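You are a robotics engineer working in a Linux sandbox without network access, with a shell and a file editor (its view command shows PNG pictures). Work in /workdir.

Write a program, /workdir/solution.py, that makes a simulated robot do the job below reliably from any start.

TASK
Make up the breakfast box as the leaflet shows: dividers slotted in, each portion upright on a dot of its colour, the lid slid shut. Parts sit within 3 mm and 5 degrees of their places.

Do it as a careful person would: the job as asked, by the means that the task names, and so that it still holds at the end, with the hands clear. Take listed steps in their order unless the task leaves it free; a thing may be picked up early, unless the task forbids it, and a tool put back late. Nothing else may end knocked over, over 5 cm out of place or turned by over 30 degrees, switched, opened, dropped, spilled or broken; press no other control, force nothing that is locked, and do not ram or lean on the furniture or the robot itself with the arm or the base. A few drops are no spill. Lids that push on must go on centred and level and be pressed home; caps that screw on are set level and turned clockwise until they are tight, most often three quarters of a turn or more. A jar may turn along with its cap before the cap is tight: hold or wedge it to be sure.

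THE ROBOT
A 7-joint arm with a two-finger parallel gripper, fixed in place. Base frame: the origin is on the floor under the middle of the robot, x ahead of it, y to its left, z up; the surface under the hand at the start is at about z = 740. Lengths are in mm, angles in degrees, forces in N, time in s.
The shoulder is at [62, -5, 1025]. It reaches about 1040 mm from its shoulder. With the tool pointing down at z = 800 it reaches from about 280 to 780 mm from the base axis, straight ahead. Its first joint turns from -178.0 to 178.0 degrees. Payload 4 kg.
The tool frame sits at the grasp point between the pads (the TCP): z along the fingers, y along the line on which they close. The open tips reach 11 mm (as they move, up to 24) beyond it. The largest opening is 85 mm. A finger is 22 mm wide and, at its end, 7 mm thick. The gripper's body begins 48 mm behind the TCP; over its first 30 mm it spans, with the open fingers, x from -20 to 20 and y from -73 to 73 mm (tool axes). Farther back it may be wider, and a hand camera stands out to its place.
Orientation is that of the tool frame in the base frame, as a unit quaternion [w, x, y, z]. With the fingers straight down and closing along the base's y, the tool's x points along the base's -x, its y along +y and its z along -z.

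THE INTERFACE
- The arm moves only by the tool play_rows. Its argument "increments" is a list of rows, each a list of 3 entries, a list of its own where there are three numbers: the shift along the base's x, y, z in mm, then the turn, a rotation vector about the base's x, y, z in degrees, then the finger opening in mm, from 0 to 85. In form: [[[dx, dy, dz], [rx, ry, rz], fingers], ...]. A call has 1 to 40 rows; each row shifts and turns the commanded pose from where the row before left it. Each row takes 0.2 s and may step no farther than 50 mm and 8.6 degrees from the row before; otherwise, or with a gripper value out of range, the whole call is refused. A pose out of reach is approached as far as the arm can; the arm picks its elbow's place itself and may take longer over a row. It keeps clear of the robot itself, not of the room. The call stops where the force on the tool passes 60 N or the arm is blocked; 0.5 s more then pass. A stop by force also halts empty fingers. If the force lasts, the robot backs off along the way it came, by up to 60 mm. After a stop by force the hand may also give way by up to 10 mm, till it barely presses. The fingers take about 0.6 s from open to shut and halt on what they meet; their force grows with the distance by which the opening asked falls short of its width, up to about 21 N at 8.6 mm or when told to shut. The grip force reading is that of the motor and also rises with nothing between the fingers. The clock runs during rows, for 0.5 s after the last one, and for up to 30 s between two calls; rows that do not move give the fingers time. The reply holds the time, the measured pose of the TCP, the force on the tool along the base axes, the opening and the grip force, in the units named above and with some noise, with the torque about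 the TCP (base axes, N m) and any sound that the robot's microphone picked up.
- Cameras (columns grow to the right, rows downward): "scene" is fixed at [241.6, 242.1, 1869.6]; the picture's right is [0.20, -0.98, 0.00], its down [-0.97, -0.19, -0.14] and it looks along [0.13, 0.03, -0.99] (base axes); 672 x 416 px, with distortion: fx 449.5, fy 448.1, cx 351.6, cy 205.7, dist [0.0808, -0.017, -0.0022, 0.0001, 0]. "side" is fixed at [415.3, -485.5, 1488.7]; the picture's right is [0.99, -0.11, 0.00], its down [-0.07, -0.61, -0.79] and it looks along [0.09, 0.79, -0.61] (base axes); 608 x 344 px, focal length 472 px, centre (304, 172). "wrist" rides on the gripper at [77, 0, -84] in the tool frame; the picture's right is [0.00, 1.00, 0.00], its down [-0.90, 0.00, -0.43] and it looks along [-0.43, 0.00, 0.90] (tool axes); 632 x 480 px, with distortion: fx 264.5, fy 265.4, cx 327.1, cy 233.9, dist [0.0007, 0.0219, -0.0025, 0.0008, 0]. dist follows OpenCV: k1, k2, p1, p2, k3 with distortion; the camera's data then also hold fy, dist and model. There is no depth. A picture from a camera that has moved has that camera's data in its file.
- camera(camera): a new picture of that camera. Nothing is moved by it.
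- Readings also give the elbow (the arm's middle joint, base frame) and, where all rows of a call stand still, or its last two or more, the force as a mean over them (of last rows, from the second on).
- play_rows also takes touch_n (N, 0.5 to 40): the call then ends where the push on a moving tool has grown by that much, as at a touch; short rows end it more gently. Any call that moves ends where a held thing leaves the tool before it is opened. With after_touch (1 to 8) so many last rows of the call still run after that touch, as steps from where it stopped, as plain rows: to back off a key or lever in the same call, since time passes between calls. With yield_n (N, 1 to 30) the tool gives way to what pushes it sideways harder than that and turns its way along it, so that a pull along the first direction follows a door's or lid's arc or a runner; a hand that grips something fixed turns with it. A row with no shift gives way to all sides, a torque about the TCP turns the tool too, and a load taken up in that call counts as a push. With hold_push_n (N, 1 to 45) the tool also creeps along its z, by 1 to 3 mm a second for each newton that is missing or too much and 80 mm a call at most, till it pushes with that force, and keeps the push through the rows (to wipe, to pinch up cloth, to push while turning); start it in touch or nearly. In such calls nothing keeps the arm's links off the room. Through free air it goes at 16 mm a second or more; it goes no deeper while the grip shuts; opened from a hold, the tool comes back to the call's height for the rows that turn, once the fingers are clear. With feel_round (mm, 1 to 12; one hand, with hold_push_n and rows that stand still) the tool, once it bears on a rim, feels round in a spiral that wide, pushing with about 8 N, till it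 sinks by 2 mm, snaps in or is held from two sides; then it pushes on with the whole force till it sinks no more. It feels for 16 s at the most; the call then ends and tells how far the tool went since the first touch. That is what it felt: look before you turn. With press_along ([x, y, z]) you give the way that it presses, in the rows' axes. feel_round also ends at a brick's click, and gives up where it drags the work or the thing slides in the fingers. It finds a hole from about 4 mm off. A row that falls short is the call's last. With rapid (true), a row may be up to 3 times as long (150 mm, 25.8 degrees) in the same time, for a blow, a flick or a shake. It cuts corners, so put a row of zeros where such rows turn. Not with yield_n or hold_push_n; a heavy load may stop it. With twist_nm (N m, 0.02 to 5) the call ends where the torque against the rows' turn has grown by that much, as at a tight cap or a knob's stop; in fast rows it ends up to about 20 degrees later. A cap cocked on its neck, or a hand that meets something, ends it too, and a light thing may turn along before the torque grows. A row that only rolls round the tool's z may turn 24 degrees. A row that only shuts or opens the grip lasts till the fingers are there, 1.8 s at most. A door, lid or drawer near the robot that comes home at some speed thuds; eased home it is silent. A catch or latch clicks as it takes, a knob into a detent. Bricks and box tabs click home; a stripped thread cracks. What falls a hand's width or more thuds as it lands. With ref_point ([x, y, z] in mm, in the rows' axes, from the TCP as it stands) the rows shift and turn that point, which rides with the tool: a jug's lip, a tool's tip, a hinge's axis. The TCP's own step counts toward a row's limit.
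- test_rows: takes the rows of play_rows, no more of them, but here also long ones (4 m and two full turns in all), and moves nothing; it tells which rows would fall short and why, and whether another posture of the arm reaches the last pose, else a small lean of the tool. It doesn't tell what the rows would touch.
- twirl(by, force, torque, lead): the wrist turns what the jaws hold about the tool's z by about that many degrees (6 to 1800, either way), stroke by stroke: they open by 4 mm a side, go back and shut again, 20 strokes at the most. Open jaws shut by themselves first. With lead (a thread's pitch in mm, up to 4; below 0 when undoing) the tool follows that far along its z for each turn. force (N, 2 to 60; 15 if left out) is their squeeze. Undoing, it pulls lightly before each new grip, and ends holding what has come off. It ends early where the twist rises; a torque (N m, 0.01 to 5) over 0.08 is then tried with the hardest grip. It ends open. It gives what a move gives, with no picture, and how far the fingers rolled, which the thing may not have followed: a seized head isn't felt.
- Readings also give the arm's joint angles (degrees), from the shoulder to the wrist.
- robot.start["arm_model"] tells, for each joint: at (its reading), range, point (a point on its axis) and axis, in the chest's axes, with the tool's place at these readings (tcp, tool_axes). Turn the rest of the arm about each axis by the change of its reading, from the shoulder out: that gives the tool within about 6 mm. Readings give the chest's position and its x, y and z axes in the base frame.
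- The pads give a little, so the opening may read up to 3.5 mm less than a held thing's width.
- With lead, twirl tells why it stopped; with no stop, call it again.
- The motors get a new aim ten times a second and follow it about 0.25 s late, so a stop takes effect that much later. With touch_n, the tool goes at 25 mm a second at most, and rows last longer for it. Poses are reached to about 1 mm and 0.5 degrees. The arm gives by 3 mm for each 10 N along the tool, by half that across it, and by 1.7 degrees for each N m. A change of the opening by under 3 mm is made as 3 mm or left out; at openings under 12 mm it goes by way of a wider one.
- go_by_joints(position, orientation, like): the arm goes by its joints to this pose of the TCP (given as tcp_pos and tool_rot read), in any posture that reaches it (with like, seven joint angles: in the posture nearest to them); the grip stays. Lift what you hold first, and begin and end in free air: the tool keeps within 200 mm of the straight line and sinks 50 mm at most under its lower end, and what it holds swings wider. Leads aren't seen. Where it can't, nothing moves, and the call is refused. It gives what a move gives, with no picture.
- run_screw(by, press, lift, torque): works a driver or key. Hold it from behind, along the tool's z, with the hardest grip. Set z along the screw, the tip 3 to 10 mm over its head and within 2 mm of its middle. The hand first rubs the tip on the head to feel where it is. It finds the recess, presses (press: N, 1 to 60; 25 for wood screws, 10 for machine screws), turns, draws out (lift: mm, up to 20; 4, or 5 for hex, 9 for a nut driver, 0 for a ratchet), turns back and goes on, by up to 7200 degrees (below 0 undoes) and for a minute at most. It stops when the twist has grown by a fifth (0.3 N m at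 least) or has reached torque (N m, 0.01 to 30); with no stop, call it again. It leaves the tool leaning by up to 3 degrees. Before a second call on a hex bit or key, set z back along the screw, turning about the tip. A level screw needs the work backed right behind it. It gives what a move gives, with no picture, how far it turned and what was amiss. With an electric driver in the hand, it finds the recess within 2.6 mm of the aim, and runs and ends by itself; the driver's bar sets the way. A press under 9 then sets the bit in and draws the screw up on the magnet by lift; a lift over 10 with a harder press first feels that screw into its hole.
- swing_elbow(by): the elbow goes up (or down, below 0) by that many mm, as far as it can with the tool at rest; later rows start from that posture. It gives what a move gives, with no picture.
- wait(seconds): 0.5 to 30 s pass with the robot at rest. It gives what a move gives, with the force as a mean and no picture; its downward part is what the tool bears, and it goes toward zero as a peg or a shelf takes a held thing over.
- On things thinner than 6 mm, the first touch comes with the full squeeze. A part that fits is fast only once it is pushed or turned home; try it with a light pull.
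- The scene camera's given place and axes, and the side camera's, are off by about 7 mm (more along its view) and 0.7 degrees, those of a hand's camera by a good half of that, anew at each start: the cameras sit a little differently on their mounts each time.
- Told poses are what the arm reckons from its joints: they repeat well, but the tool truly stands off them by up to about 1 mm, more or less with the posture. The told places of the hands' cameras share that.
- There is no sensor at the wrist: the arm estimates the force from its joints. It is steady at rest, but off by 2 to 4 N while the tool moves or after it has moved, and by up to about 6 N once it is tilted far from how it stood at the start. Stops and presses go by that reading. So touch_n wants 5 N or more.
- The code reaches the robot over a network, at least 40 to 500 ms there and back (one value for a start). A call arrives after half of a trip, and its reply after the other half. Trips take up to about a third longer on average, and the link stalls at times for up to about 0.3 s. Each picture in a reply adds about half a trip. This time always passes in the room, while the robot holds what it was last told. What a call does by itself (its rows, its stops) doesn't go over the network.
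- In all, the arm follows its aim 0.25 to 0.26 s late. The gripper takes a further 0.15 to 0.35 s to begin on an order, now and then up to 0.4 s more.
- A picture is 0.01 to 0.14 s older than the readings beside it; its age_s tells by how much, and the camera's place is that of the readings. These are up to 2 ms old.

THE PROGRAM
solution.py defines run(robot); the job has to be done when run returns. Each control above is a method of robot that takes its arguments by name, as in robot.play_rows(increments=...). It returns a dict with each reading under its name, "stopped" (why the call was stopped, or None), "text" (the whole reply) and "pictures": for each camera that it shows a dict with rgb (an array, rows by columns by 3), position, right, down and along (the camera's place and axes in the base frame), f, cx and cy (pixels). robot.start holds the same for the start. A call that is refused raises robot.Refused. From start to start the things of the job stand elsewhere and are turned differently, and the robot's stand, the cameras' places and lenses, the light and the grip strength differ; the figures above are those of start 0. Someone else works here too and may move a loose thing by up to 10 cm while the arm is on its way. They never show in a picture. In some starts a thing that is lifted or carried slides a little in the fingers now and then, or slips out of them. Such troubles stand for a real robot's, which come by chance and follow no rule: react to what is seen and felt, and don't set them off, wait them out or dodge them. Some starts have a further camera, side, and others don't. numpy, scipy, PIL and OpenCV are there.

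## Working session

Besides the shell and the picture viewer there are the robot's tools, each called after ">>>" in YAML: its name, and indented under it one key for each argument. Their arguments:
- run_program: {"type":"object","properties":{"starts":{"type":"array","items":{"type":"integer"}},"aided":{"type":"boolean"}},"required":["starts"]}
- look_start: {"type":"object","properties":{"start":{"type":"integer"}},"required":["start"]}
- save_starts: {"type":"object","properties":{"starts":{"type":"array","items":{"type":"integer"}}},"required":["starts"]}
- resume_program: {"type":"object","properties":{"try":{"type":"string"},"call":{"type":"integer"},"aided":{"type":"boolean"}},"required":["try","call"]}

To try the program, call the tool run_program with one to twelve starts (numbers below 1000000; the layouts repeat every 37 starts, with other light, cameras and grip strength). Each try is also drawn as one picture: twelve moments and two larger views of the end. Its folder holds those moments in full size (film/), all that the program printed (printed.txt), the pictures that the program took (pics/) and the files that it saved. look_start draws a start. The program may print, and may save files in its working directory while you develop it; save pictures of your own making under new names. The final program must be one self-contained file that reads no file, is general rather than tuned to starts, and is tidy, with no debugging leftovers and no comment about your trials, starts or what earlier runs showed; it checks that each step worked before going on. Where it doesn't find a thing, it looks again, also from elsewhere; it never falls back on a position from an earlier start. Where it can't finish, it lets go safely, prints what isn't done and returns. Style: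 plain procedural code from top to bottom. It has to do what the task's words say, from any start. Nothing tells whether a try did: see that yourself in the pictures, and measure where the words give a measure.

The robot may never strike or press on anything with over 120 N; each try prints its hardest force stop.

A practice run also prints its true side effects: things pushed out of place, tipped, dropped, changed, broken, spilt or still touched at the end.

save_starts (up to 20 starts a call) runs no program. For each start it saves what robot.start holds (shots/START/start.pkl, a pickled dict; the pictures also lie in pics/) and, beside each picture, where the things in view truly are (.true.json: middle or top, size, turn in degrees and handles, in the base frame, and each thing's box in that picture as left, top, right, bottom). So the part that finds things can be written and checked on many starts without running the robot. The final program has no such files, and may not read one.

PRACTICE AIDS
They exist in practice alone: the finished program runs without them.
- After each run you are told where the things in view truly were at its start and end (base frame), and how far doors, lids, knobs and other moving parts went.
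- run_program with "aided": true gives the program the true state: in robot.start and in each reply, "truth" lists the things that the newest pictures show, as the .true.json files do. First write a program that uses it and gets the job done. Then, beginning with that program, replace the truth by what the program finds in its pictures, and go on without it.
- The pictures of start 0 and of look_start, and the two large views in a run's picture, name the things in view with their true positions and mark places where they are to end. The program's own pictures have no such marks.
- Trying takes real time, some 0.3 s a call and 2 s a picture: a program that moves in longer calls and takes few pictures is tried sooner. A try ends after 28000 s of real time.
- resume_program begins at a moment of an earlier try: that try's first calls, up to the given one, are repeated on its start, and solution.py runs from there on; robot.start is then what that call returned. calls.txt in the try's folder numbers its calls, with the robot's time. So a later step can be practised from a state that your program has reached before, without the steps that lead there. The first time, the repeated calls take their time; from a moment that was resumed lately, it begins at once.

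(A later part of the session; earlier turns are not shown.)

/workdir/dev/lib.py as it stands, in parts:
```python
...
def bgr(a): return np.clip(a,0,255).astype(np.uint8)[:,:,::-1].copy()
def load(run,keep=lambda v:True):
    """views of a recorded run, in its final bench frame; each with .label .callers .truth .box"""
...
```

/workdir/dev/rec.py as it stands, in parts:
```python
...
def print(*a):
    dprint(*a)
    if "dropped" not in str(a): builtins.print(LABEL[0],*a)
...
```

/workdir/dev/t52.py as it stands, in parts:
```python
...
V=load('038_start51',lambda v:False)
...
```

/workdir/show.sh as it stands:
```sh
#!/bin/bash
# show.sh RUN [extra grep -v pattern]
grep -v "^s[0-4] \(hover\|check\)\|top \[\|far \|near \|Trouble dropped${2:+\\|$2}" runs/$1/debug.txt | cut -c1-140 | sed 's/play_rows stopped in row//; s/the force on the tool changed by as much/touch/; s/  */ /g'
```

>>> run_program:
  starts: [1011,1012,1013,1014,1015,1016,1017,1018]

```text
start 1011: the program ran to its end; ended at 1339 s after 792 calls; force stops 0; side effects: none; picture: runs/056_start1011/film.png
truly, at the start (base frame, mm): long divider middle [335.0, 491.0, 770.0], turned -45.0 degrees; short divider middle [104.0, 759.0, 770.0], turned 45.0 degrees; short divider middle [134.0, 729.0, 770.0], turned 45.0 degrees; short divider middle [163.0, 699.0, 770.0], turned 45.0 degrees; short divider middle [193.0, 670.0, 770.0], turned 45.0 degrees; strawberry jam jar middle [530.0, 218.0, 772.0], turned -31.0 degrees; marmalade jar middle [742.0, 176.0, 763.0], turned -26.0 degrees; plum jam jar middle [513.0, 148.0, 772.0], turned -162.0 degrees; nut spread jar middle [585.0, 111.0, 772.0], turned -108.0 degrees; biscuit roll middle [594.0, 417.0, 772.0], turned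 -45.0 degrees; green tea tin middle [675.0, 253.0, 771.0], turned 79.0 degrees; ground coffee tin middle [654.0, 348.0, 771.0], turned -112.0 degrees; creamer tub middle [648.0, 177.0, 769.0], turned 26.0 degrees; creamer tub middle [549.0, 337.0, 769.0], turned -132.0 degrees; sugar drum middle [595.0, 285.0, 769.0], turned 45.0 degrees; sliding lid middle [269.0, 424.0, 760.0], turned -45.0 degrees
truly, at the end (base frame, mm): long divider middle [405.0, 561.0, 772.0], turned -45.0 degrees; short divider middle [473.0, 493.0, 772.0], turned 45.0 degrees; short divider middle [428.0, 539.0, 772.0], turned 45.0 degrees; short divider middle [382.0, 584.0, 772.0], turned 45.0 degrees; short divider middle [337.0, 629.0, 772.0], turned 45.0 degrees; strawberry jam jar middle [338.0, 675.0, 778.0], turned 146.0 degrees; marmalade jar middle [383.0, 629.0, 778.0], turned 19.0 degrees; plum jam jar middle [428.0, 584.0, 778.0], turned -41.0 degrees; nut spread jar middle [472.0, 539.0, 778.0], turned 28.0 degrees; biscuit roll middle [518.0, 493.0, 778.0], turned 179.0 degrees; green tea tin middle [291.0, 629.0, 777.0], turned 11.0 degrees; ground coffee tin middle [338.0, 584.0, 777.0], turned -67.0 degrees; creamer tub middle [382.0, 539.0, 775.0], turned 160.0 degrees; creamer tub middle [427.0, 493.0, 775.0], turned 3.0 degrees; sugar drum middle [472.0, 449.0, 775.0], turned 180.0 degrees; sliding lid middle [408.0, 559.0, 818.0], turned -45.0 degrees
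s4 Trouble: the divider is not seen in its slots
p5 Trouble: the green portion slipped out of the fingers
shut The breakfast box is made up.

start 1012: the program ran to its end; ended at 1655 s after 840 calls; force stops 0; side effects: none; picture: runs/056_start1012/film.png
truly, at the start (base frame, mm): long divider middle [300.0, 385.0, 770.0], turned -45.0 degrees; short divider middle [69.0, 653.0, 770.0], turned 45.0 degrees; short divider middle [98.0, 623.0, 770.0], turned 45.0 degrees; short divider middle [128.0, 593.0, 770.0], turned 45.0 degrees; short divider middle [158.0, 564.0, 770.0], turned 45.0 degrees; strawberry jam jar middle [628.0, 26.0, 763.0], turned 46.0 degrees; marmalade jar middle [677.0, 248.0, 772.0], turned 173.0 degrees; plum jam jar middle [713.0, 100.0, 759.0], turned -136.0 degrees; nut spread jar middle [435.0, 177.0, 772.0], turned 32.0 degrees; biscuit roll middle [610.0, 313.0, 772.0], turned -134.0 degrees; green tea tin middle [494.0, 238.0, 771.0], turned -140.0 degrees; ground coffee tin middle [769.0, 124.0, 762.0], turned -116.0 degrees; creamer tub middle [526.0, 132.0, 769.0], turned 168.0 degrees; creamer tub middle [564.0, 195.0, 769.0], turned 78.0 degrees; sugar drum middle [477.0, 52.0, 769.0], turned 85.0 degrees; sliding lid middle [233.0, 318.0, 760.0], turned -45.0 degrees
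truly, at the end (base frame, mm): long divider middle [369.0, 454.0, 772.0], turned -45.0 degrees; short divider middle [437.0, 387.0, 772.0], turned 45.0 degrees; short divider middle [391.0, 432.0, 772.0], turned 45.0 degrees; short divider middle [346.0, 477.0, 772.0], turned 45.0 degrees; short divider middle [302.0, 522.0, 772.0], turned 45.0 degrees; strawberry jam jar middle [302.0, 568.0, 778.0], turned 106.0 degrees; marmalade jar middle [345.0, 523.0, 778.0], turned -146.0 degrees; plum jam jar middle [391.0, 477.0, 778.0], turned 166.0 degrees; nut spread jar middle [437.0, 432.0, 778.0], turned 77.0 degrees; biscuit roll middle [482.0, 385.0, 778.0], turned -121.0 degrees; green tea tin middle [256.0, 523.0, 777.0], turned -5.0 degrees; ground coffee tin middle [301.0, 478.0, 777.0], turned -176.0 degrees; creamer tub middle [391.0, 387.0, 775.0], turned 33.0 degrees; creamer tub middle [346.0, 431.0, 775.0], turned -58.0 degrees; sugar drum middle [436.0, 340.0, 775.0], turned 40.0 degrees; sliding lid middle [372.0, 452.0, 818.0], turned -45.0 degrees
s2 Trouble: the divider slipped out of the fingers
p2 Trouble: the purple portion is no longer where it was
shut The breakfast box is made up.

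start 1013: the program ran to its end; ended at 1499 s after 807 calls; force stops 0; side effects: none; picture: runs/056_start1013/film.png
truly, at the start (base frame, mm): long divider middle [300.0, 385.0, 770.0], turned -45.0 degrees; short divider middle [69.0, 653.0, 770.0], turned 45.0 degrees; short divider middle [98.0, 623.0, 770.0], turned 45.0 degrees; short divider middle [128.0, 593.0, 770.0], turned 45.0 degrees; short divider middle [158.0, 564.0, 770.0], turned 45.0 degrees; strawberry jam jar middle [716.0, 97.0, 759.0], turned -139.0 degrees; marmalade jar middle [615.0, -7.0, 759.0], turned 45.0 degrees; plum jam jar middle [571.0, 223.0, 772.0], turned 51.0 degrees; nut spread jar middle [457.0, 110.0, 772.0], turned 105.0 degrees; biscuit roll middle [639.0, 90.0, 772.0], turned -69.0 degrees; green tea tin middle [708.0, 218.0, 771.0], turned 27.0 degrees; ground coffee tin middle [644.0, 286.0, 771.0], turned 113.0 degrees; creamer tub middle [522.0, 75.0, 769.0], turned 0.0 degrees; creamer tub middle [497.0, 233.0, 769.0], turned 122.0 degrees; sugar drum middle [511.0, 158.0, 769.0], turned -102.0 degrees; sliding lid middle [233.0, 318.0, 760.0], turned -45.0 degrees
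truly, at the end (base frame, mm): long divider middle [368.0, 454.0, 772.0], turned -45.0 degrees; short divider middle [436.0, 386.0, 772.0], turned 45.0 degrees; short divider middle [391.0, 432.0, 772.0], turned 45.0 degrees; short divider middle [346.0, 477.0, 772.0], turned 45.0 degrees; short divider middle [300.0, 522.0, 772.0], turned 45.0 degrees; strawberry jam jar middle [300.0, 568.0, 778.0], turned 41.0 degrees; marmalade jar middle [346.0, 522.0, 778.0], turned 102.0 degrees; plum jam jar middle [390.0, 477.0, 778.0], turned -84.0 degrees; nut spread jar middle [435.0, 432.0, 778.0], turned -98.0 degrees; biscuit roll middle [481.0, 387.0, 778.0], turned 66.0 degrees; green tea tin middle [256.0, 522.0, 777.0], turned 72.0 degrees; ground coffee tin middle [300.0, 477.0, 777.0], turned -53.0 degrees; creamer tub middle [345.0, 432.0, 775.0], turned 135.0 degrees; creamer tub middle [391.0, 386.0, 775.0], turned 168.0 degrees; sugar drum middle [436.0, 341.0, 775.0], turned -58.0 degrees; sliding lid middle [371.0, 451.0, 818.0], turned -45.0 degrees
p3 Trouble: the brown portion is no longer where it was
shut The breakfast box is made up.

start 1014: the program ran to its end; ended at 1388 s after 830 calls; force stops 0; side effects: none; picture: runs/056_start1014/film.png
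truly, at the start (base frame, mm): long divider middle [406.0, 420.0, 770.0], turned -45.0 degrees; short divider middle [175.0, 688.0, 770.0], turned 45.0 degrees; short divider middle [204.0, 658.0, 770.0], turned 45.0 degrees; short divider middle [234.0, 629.0, 770.0], turned 45.0 degrees; short divider middle [264.0, 599.0, 770.0], turned 45.0 degrees; strawberry jam jar middle [726.0, 195.0, 772.0], turned -27.0 degrees; marmalade jar middle [712.0, 21.0, 759.0], turned -129.0 degrees; plum jam jar middle [662.0, 126.0, 772.0], turned 50.0 degrees; nut spread jar middle [537.0, 124.0, 772.0], turned -109.0 degrees; biscuit roll middle [682.0, 349.0, 772.0], turned 8.0 degrees; green tea tin middle [575.0, 57.0, 771.0], turned -145.0 degrees; ground coffee tin middle [742.0, 81.0, 762.0], turned -69.0 degrees; creamer tub middle [734.0, 305.0, 769.0], turned -126.0 degrees; creamer tub middle [764.0, 151.0, 769.0], turned -52.0 degrees; sugar drum middle [860.0, 176.0, 758.0], turned 50.0 degrees; sliding lid middle [339.0, 353.0, 760.0], turned -45.0 degrees
truly, at the end (base frame, mm): long divider middle [475.0, 489.0, 772.0], turned -45.0 degrees; short divider middle [543.0, 422.0, 772.0], turned 45.0 degrees; short divider middle [498.0, 467.0, 772.0], turned 45.0 degrees; strawberry jam jar middle [408.0, 603.0, 778.0], turned -12.0 degrees; marmalade jar middle [453.0, 559.0, 778.0], turned 101.0 degrees; plum jam jar middle [498.0, 512.0, 778.0], turned -175.0 degrees; nut spread jar middle [543.0, 466.0, 778.0], turned 27.0 degrees; biscuit roll middle [589.0, 422.0, 778.0], turned 23.0 degrees; green tea tin middle [362.0, 558.0, 777.0], turned -101.0 degrees; ground coffee tin middle [408.0, 512.0, 777.0], turned -84.0 degrees; creamer tub middle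 [498.0, 423.0, 775.0], turned 159.0 degrees; creamer tub middle [453.0, 468.0, 775.0], turned 113.0 degrees; sugar drum middle [544.0, 377.0, 775.0], turned -139.0 degrees; sliding lid middle [478.0, 487.0, 818.0], turned -45.0 degrees; breakfast box middle [475.0, 490.0, 783.0], turned -45.0 degrees; divider stand middle [406.0, 420.0, 756.0], turned -45.0 degrees
p1 Trouble: the orange portion was missed
shut The breakfast box is made up.

start 1015: the program ran to its end; ended at 1401 s after 734 calls; force stops 0; side effects: none; picture: runs/056_start1015/film.png
truly, at the start (base frame, mm): long divider middle [371.0, 385.0, 770.0], turned -45.0 degrees; short divider middle [139.0, 653.0, 770.0], turned 45.0 degrees; short divider middle [169.0, 623.0, 770.0], turned 45.0 degrees; short divider middle [199.0, 593.0, 770.0], turned 45.0 degrees; short divider middle [229.0, 564.0, 770.0], turned 45.0 degrees; strawberry jam jar middle [771.0, 84.0, 759.0], turned -130.0 degrees; marmalade jar middle [564.0, 13.0, 772.0], turned -130.0 degrees; plum jam jar middle [834.0, 141.0, 763.0], turned -6.0 degrees; nut spread jar middle [477.0, 149.0, 772.0], turned 145.0 degrees; biscuit roll middle [645.0, 233.0, 772.0], turned -92.0 degrees; green tea tin middle [602.0, 150.0, 771.0], turned -174.0 degrees; ground coffee tin middle [535.0, 199.0, 771.0], turned 141.0 degrees; creamer tub middle [711.0, 249.0, 769.0], turned 48.0 degrees; creamer tub middle [638.0, 73.0, 769.0], turned -126.0 degrees; sugar drum middle [483.0, 74.0, 769.0], turned 57.0 degrees; sliding lid middle [304.0, 318.0, 760.0], turned -45.0 degrees
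truly, at the end (base frame, mm): long divider middle [439.0, 453.0, 772.0], turned -46.0 degrees; short divider middle [506.0, 385.0, 772.0], turned 44.0 degrees; short divider middle [462.0, 430.0, 772.0], turned 44.0 degrees; short divider middle [416.0, 476.0, 772.0], turned 44.0 degrees; short divider middle [372.0, 522.0, 772.0], turned 44.0 degrees; strawberry jam jar middle [372.0, 566.0, 778.0], turned -79.0 degrees; marmalade jar middle [417.0, 521.0, 778.0], turned 94.0 degrees; plum jam jar middle [461.0, 475.0, 778.0], turned 84.0 degrees; nut spread jar middle [506.0, 430.0, 778.0], turned 100.0 degrees; biscuit roll middle [551.0, 384.0, 778.0], turned 43.0 degrees; green tea tin middle [327.0, 522.0, 777.0], turned -130.0 degrees; ground coffee tin middle [371.0, 477.0, 777.0], turned -84.0 degrees; creamer tub middle [461.0, 384.0, 775.0], turned -30.0 degrees; creamer tub middle [416.0, 430.0, 775.0], turned 9.0 degrees; sugar drum middle [505.0, 339.0, 775.0], turned -169.0 degrees; sliding lid middle [441.0, 450.0, 818.0], turned -46.0 degrees
p7 Trouble: the white portion was missed
shut The breakfast box is made up.

start 1016: the program ran to its end; ended at 1424 s after 868 calls; force stops 0; side effects: none; picture: runs/056_start1016/film.png
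truly, at the start (base frame, mm): long divider middle [434.0, 60.0, 770.0], turned -90.0 degrees; short divider middle [460.0, 413.0, 770.0], turned 0.0 degrees; short divider middle [460.0, 371.0, 770.0], turned 0.0 degrees; short divider middle [460.0, 329.0, 770.0], turned 0.0 degrees; short divider middle [460.0, 287.0, 770.0], turned 0.0 degrees; strawberry jam jar middle [374.0, -193.0, 772.0], turned -96.0 degrees; marmalade jar middle [379.0, -299.0, 772.0], turned -126.0 degrees; plum jam jar middle [550.0, -445.0, 759.0], turned -4.0 degrees; nut spread jar middle [312.0, -277.0, 772.0], turned -125.0 degrees; biscuit roll middle [565.0, -175.0, 772.0], turned -90.0 degrees; green tea tin middle [445.0, -455.0, 762.0], turned 179.0 degrees; ground coffee tin middle [292.0, -210.0, 771.0], turned 69.0 degrees; creamer tub middle [366.0, -433.0, 758.0], turned -173.0 degrees; creamer tub middle [476.0, -258.0, 769.0], turned -140.0 degrees; sugar drum middle [404.0, -420.0, 759.0], turned -2.0 degrees; sliding lid middle [340.0, 60.0, 760.0], turned -90.0 degrees
truly, at the end (base frame, mm): long divider middle [533.0, 61.0, 772.0], turned -90.0 degrees; short divider middle [532.0, -35.0, 772.0], turned 0.0 degrees; short divider middle [532.0, 29.0, 772.0], turned 0.0 degrees; short divider middle [533.0, 93.0, 772.0], turned -1.0 degrees; short divider middle [533.0, 157.0, 772.0], turned 0.0 degrees; strawberry jam jar middle [566.0, 189.0, 778.0], turned 128.0 degrees; marmalade jar middle [565.0, 124.0, 778.0], turned 9.0 degrees; plum jam jar middle [565.0, 61.0, 778.0], turned -57.0 degrees; nut spread jar middle [564.0, -3.0, 778.0], turned 9.0 degrees; biscuit roll middle [563.0, -67.0, 778.0], turned -136.0 degrees; green tea tin middle [502.0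, 190.0, 777.0], turned 32.0 degrees; ground coffee tin middle [502.0, 126.0, 777.0], turned 159.0 degrees; creamer tub middle [500.0, -3.0, 775.0], turned -40.0 degrees; creamer tub middle [502.0, 62.0, 775.0], turned -6.0 degrees; sugar drum middle [501.0, -66.0, 775.0], turned 63.0 degrees; sliding lid middle [532.0, 57.0, 818.0], turned -90.0 degrees
shut The breakfast box is made up.

start 1017: the program ran to its end; ended at 1386 s after 718 calls; force stops 0; side effects: none; picture: runs/056_start1017/film.png
truly, at the start (base frame, mm): long divider middle [335.0, 420.0, 770.0], turned -45.0 degrees; short divider middle [104.0, 688.0, 770.0], turned 45.0 degrees; short divider middle [134.0, 658.0, 770.0], turned 45.0 degrees; short divider middle [163.0, 629.0, 770.0], turned 45.0 degrees; short divider middle [193.0, 599.0, 770.0], turned 45.0 degrees; strawberry jam jar middle [553.0, 161.0, 772.0], turned 9.0 degrees; marmalade jar middle [752.0, 130.0, 759.0], turned -136.0 degrees; plum jam jar middle [708.0, 68.0, 763.0], turned 161.0 degrees; nut spread jar middle [651.0, 179.0, 772.0], turned -91.0 degrees; biscuit roll middle [594.0, 346.0, 772.0], turned -45.0 degrees; green tea tin middle [613.0, 112.0, 771.0], turned 2.0 degrees; ground coffee tin middle [807.0, 189.0, 762.0], turned -34.0 degrees; creamer tub middle [503.0, 101.0, 769.0], turned 166.0 degrees; creamer tub middle [595.0, 240.0, 769.0], turned -51.0 degrees; sugar drum middle [524.0, 252.0, 769.0], turned -144.0 degrees; sliding lid middle [269.0, 353.0, 760.0], turned -45.0 degrees
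truly, at the end (base frame, mm): long divider middle [404.0, 489.0, 772.0], turned -45.0 degrees; short divider middle [472.0, 421.0, 772.0], turned 45.0 degrees; short divider middle [427.0, 467.0, 772.0], turned 45.0 degrees; short divider middle [382.0, 512.0, 772.0], turned 45.0 degrees; short divider middle [337.0, 558.0, 772.0], turned 45.0 degrees; strawberry jam jar middle [338.0, 604.0, 778.0], turned -126.0 degrees; marmalade jar middle [382.0, 557.0, 778.0], turned -57.0 degrees; plum jam jar middle [427.0, 512.0, 778.0], turned -109.0 degrees; nut spread jar middle [472.0, 466.0, 778.0], turned -46.0 degrees; biscuit roll middle [517.0, 422.0, 778.0], turned 90.0 degrees; green tea tin middle [291.0, 559.0, 777.0], turned -134.0 degrees; ground coffee tin middle [336.0, 513.0, 777.0], turned 131.0 degrees; creamer tub middle [382.0, 468.0, 775.0], turned 31.0 degrees; creamer tub middle [426.0, 422.0, 775.0], turned 83.0 degrees; sugar drum middle [472.0, 376.0, 775.0], turned 170.0 degrees; sliding lid middle [407.0, 486.0, 818.0], turned -45.0 degrees
shut The breakfast box is made up.

start 1018: the program ran to its end; ended at 1164 s after 707 calls; force stops 0; side effects: none; picture: runs/056_start1018/film.png
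truly, at the start (base frame, mm): long divider middle [406.0, 420.0, 770.0], turned -45.0 degrees; short divider middle [175.0, 688.0, 770.0], turned 45.0 degrees; short divider middle [204.0, 658.0, 770.0], turned 45.0 degrees; short divider middle [234.0, 629.0, 770.0], turned 45.0 degrees; short divider middle [264.0, 599.0, 770.0], turned 45.0 degrees; strawberry jam jar middle [683.0, 102.0, 772.0], turned -134.0 degrees; marmalade jar middle [830.0, 223.0, 772.0], turned 23.0 degrees; plum jam jar middle [786.0, 113.0, 759.0], turned 41.0 degrees; nut spread jar middle [499.0, 181.0, 772.0], turned -45.0 degrees; biscuit roll middle [665.0, 346.0, 772.0], turned -45.0 degrees; green tea tin middle [554.0, 133.0, 771.0], turned 120.0 degrees; ground coffee tin middle [815.0, 81.0, 762.0], turned -21.0 degrees; creamer tub middle [622.0, 266.0, 769.0], turned 170.0 degrees; creamer tub middle [612.0, 39.0, 769.0], turned 35.0 degrees; sugar drum middle [743.0, 264.0, 769.0], turned 10.0 degrees; sliding lid middle [339.0, 353.0, 760.0], turned -45.0 degrees
truly, at the end (base frame, mm): long divider middle [475.0, 490.0, 772.0], turned -45.0 degrees; short divider middle [542.0, 422.0, 772.0], turned 45.0 degrees; short divider middle [497.0, 467.0, 772.0], turned 45.0 degrees; short divider middle [452.0, 512.0, 772.0], turned 45.0 degrees; short divider middle [407.0, 558.0, 772.0], turned 45.0 degrees; strawberry jam jar middle [407.0, 604.0, 778.0], turned -180.0 degrees; marmalade jar middle [453.0, 558.0, 778.0], turned 8.0 degrees; nut spread jar middle [542.0, 466.0, 778.0], turned 90.0 degrees; biscuit roll middle [588.0, 421.0, 778.0], turned -120.0 degrees; green tea tin middle [362.0, 558.0, 777.0], turned 165.0 degrees; ground coffee tin middle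 [408.0, 513.0, 777.0], turned -172.0 degrees; creamer tub middle [452.0, 468.0, 775.0], turned 170.0 degrees; sugar drum middle [543.0, 376.0, 775.0], turned -110.0 degrees; sliding lid middle [477.0, 487.0, 818.0], turned -45.0 degrees; breakfast box middle [475.0, 490.0, 783.0], turned -45.0 degrees; divider stand middle [406.0, 420.0, 756.0], turned -45.0 degrees
shut The breakfast box is made up.
```

```bash
cd /workdir && for s in 1011 1012 1013 1014 1015 1016 1017 1018; do echo "== $s"; ./show.sh 056_start$s ' end \|STOP p\| set \|shut grip\|shut box\|made up\|p[0-9] hover' | cut -c1-110; done | head -150
```

```text
== 1011
 STOP s0 121.1 16: touch [ 1. 0. 55.]
s0 pressed 0.0 0.61
Trouble: the divider is not seen in its slots
s4 fit [95.8 -2.1 15.9] 0.81 rise -90.0 [0. 0.]
s4 rack 0.91 [-0.7 -0.2 -0. ]
s4 rack 0.38 [-8.6 0.1 -0. ]
 STOP s4 375.6 16: touch [-163. -16. 100.]
s4 lag 377.1 [ 0.7 -0.2 -11.7] [0.4 0. 0. ] [ 1.1 -3. 14.1]
s4 levelled [-1.3 1.1 -1.5] [ 1.1 -3. 14.1]
p0 held red po 0.45 [0.6 0.2 3.3] [0. 0.2 0. ] true-seen None
p0 check 0.51 0.83 [ 0. 0.1 -0. ] 1.29
Trouble: the green portion slipped out of the fingers
p5 held green 0.49 [-0.8 0.2 0.2] [-0. 0. 0.] true-seen None
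p9 check 0.74 0.68 [-1.4 0.9 0. ] 0.56
chec check 0.5 0.96 [-0.7 0.2 -0. ] 1.37
chec check 0.6 0.89 [ 0.6 -0.3 -0. ] 0.44
chec check 0.6 0.78 [-0.5 -0.6 -0. ] 1.15
chec check 0.8 0.8 [-1.5 0.8 -0. ] 0.51
shut in 0.71 [ 0. -0.1 0.2] [ 0.1 -0.2 -3.5]
shut gap 0.83 [133.7 -0. 66.1]
shut gap 0.79 [ 3.9 0.4 66.3]
box at [-0.5 0.1 1.1] -0.1 cpu 248
== 1012
cali lag 6.2 [-17.8 25.4 -9.6] [ 0.2 -1.3 -9.2] [ 0.4 -2.1 -0.6]
cali unwind it fell short [175.2, -37.4, 94.9, 108.2, 52.4, 58.3, -33.5]
cali lag 8.7 [ -21.3 -104.9 58.9] [-2.4 14.8 0.6] [-0.4 0.6 -0.3]
 STOP s2 246.4 1: the held thing left the tool; the commande [-268. -91. 86.]
Trouble: the divider slipped out of the fingers
s2 fit [-269.3 -76.1 14.7] 0.94 rise 90.0 [0. 0.1]
s2 rack 0.38 [ 4.7 -0.2 0. ]
s2 rack 0.56 [-6.4 -0. -0. ]
 STOP s2 322.2 15: touch [-163. -16. 102.]
s2 lag 324.1 [ 0.3 -0.2 -11.8] [ 0. -0. -0.] [ 0.4 -2.8 19. ]
s2 levelled [-0.9 0.7 0.3] [ 0.4 -2.8 19. ]
p0 check 0.59 0.79 [-0.1 -0.1 -0. ] 1.03
p1 held orange 0.57 [ 1. -0.3 3.3] [-0. -0.2 0. ] true-seen None
p1 check 0.77 0.85 [-1.2 -1. 0. ] 0.48
Trouble: the purple portion is no longer where it was
p4 check 0.71 0.56 [ 0.1 -1.1 0. ] 0.32
p9 check 0.66 0.71 [-0.1 -1.2 0. ] 0.36
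chec check 0.57 0.97 [ 0.1 -0.2 -0. ] 0.93
chec check 0.62 0.85 [-1.6 -1.5 -0. ] 0.25
chec final 1 2.17
chec check 0.75 0.45 [-1.6 0.4 0. ] 1.0
chec check 0.58 0.79 [-0.5 -0.9 -0. ] 0.81
chec check 0.8 0.96 [ 0.2 -0.5 0. ] 0.4
chec check 0.62 0.79 [0.6 5.6 0. ] 0.65
chec check 0.67 0.78 [ 0.1 -0.9 -0. ] 0.38
chec check 0.82 0.56 [ 0.2 -0.8 0. ] 0.33
shut in 0.81 [-0. 0.2 0. ] [-0.4 -1.1 0.3]
shut gap 0.83 [132.8 -0.1 66. ]
shut gap 0.69 [ 3.2 0.3 66.3]
box at [-0. -1. 1.6] -0.2 cpu 255
== 1013
p0 held red po 0.57 [-1.2 0.3 2.7] [-0. 0.3 -0. ] true-seen None
p3 inspect 3 0.0 None
Trouble: the brown portion is no longer where it was
p4 check 0.74 0.88 [-0.9 0.7 0. ] 0.38
p7 held white 0.46 [0.1 0.2 0.1] [ 0. -0.1 0. ] true-seen None
chec check 0.57 0.95 [ 0.3 -0.2 -0. ] 1.01
chec check 0.69 0.1 [-1. 0.8 -0. ] 0.37
shut in 0.76 [-0. 0.3 0. ] [-1.4 1.4 -2.7]
shut gap 0.83 [134.3 -0.7 65.9]
shut gap 0.83 [ 3.3 -0.6 66.2]
box at [-0. -1.5 0.9] -0.1 cpu 250
== 1014
Trouble: the orange portion was missed
p1 held orange 0.71 [-2.6 0.2 4.1] [-0. -0. -0.] true-seen None
p1 check 0.66 0.78 [-0.7 -0.1 0. ] 0.39
p2 check 0.59 0.67 [ 0.2 -0.6 -0. ] 1.3
p4 check 0.72 0.79 [-0.1 -0.2 0. ] 0.32
p7 check 0.68 0.72 [-0.2 0.8 0. ] 0.4
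p8 check 0.65 0.67 [-0.8 0.8 0. ] 0.39
p9 held pink p 0.6 [-0.9 0. 2.2] [ 0. 0.4 -0. ] true-seen None
p9 check 0.68 0.71 [ 0.7 0.2 -0. ] 0.37
chec check 0.62 0.8 [-0.6 0.2 -0. ] 0.28
chec check 0.8 0.93 [-1. 0.7 0. ] 0.4
chec check 0.8 0.88 [ 0.7 0.3 -0. ] 0.37
chec check 0.74 0.52 [-0.1 0.3 -0. ] 0.33
shut in 0.76 [0. 0.1 0.4] [ 0.4 -1. -2.1]
shut gap 0.83 [133.1 -0.7 66. ]
shut gap 0.83 [ 3.3 0.1 66.3]
box at [-0.1 -0.3 1.2] 0.0 cpu 235
== 1015
p0 held red po 0.65 [-1.2 -0.2 2.2] [ 0. -0.3 -0. ] true-seen None
p2 check 0.58 0.86 [ 0.3 -0.5 -0. ] 1.54
p4 check 0.72 0.9 [-0.3 -0.2 0. ] 0.37
p6 inspect 6 0.89 [0.4 0.1 1.5]
Trouble: the white portion was missed
chec check 0.61 0.86 [-0. -0.3 -0. ] 0.38
chec check 0.74 0.78 [-0.1 -0.2 -0. ] 0.39
shut in 0.57 [-0. -0.5 0.2] [ 1.8 1.8 -0.5]
shut gap 0.83 [133.9 -0.7 65.9]
shut gap 0.77 [ 3.8 -0.1 66.2]
box at [ 0.1 -2.8 0.7] -0.7 cpu 226
== 1016
p2 held purple 0.61 [-1.6 0.1 2.5] [-0. 0.2 -0. ] true-seen None
p4 check 0.76 0.55 [-0.1 -1.1 -0. ] 0.38
p7 check 0.74 0.75 [-1.3 1.1 0. ] 0.54
p9 check 0.75 0.51 [-0.9 1.2 -0. ] 0.51
chec check 0.8 0.85 [ 0.8 -0.7 -0. ] 0.27
chec check 0.65 0.53 [-0.7 1.4 -0. ] 1.24
chec check 0.58 0.74 [-0. -0.3 -0. ] 0.82
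chec check 0.76 0.06 [ 0. -0.9 -0. ] 0.36
shut in 0.5 [-0. -0.4 -0.1] [ 1. -1.9 -2.1]
shut gap 0.83 [133. -0.4 65.9]
shut gap 0.81 [ 3.5 -0.5 66.2]
box at [-0.5 -0.2 1.2] -0.5 cpu 225
== 1017
p4 check 0.74 0.94 [-1.1 0.2 0. ] 0.4
chec check 0.45 0.94 [-0.4 -0.5 -0. ] 1.02
shut in 0.6 [-0. 0.1 0.2] [ 1.4 1.7 -2.8]
shut gap 0.83 [133.4 -0.7 66. ]
shut gap 0.79 [ 3.6 -0.7 66.1]
box at [-0.1 -0.8 0.8] -0.3 cpu 218
== 1018
p0 check 0.58 0.77 [-1. -0.3 -0. ] 1.34
p2 held purple 0.47 [-0.8 -0. 2.2] [-0. -0.2 -0. ] true-seen None
chec check 0.45 0.95 [ 0.4 -0.2 -0. ] 1.2
chec check 0.59 0.87 [-0. 0.1 -0. ] 1.31
chec check 0.57 0.27 [ 0.1 0. -0. ] 1.17
shut in 0.74 [-0. -0. 0.2] [-0.4 0.6 -2.9]
shut gap 0.83 [133.4 -0.1 66. ]
shut gap 0.83 [ 3.3 -0.4 66.2]
box at [-0.5 -0.9 0.9] -0.3 cpu 202
```

```bash
cd /workdir && cat > dev/t81.py <<'EOF'
exec(open('/workdir/dev/lib.py').read())
ims=[]
for r in ('1018','1014'):
    k=lambda v:v.label=='chec'; V=list(filter(k,load('056_start'+r,k))); print(len(V)); ims.append(bgr(V[len(V)//2].rgb))
k=lambda v:v.label=='s4' and 'check_divider' in v.callers; V=list(filter(k,load('056_start1011',k))); ims.append(bgr(V[0].rgb))
cv2.imwrite('v/a.png',np.hstack(ims))
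EOF
python3 dev/t81.py; grep -h "check 0" runs/056*/debug.txt | grep "^s" | awk '{printf $1"="$3" "}'
```

```text
8
5
s0=0.92 s1=0.58 s2=0.53 s3=0.51 s4=0.36 s4=0.5 s0=0.91 s1=0.78 s2=0.78 s3=0.72 s4=0.81 s0=0.91 s1=0.62 s2=0.78 s3=0.63 s4=0.66 s0=0.89 s1=0.78 s2=0.79 s3=0.75 s4=0.74 s0=0.87 s1=0.78 s2=0.79 s3=0.69 s4=0.81 s0=0.77 s1=0.57 s2=0.66 s3=0.58 s4=0.56 s0=0.84 s1=0.78 s2=0.81 s3=0.76 s4=0.81 s0=0.9 s1=0.54 s2=0.71 s3=0.55 s4=0.72 
```

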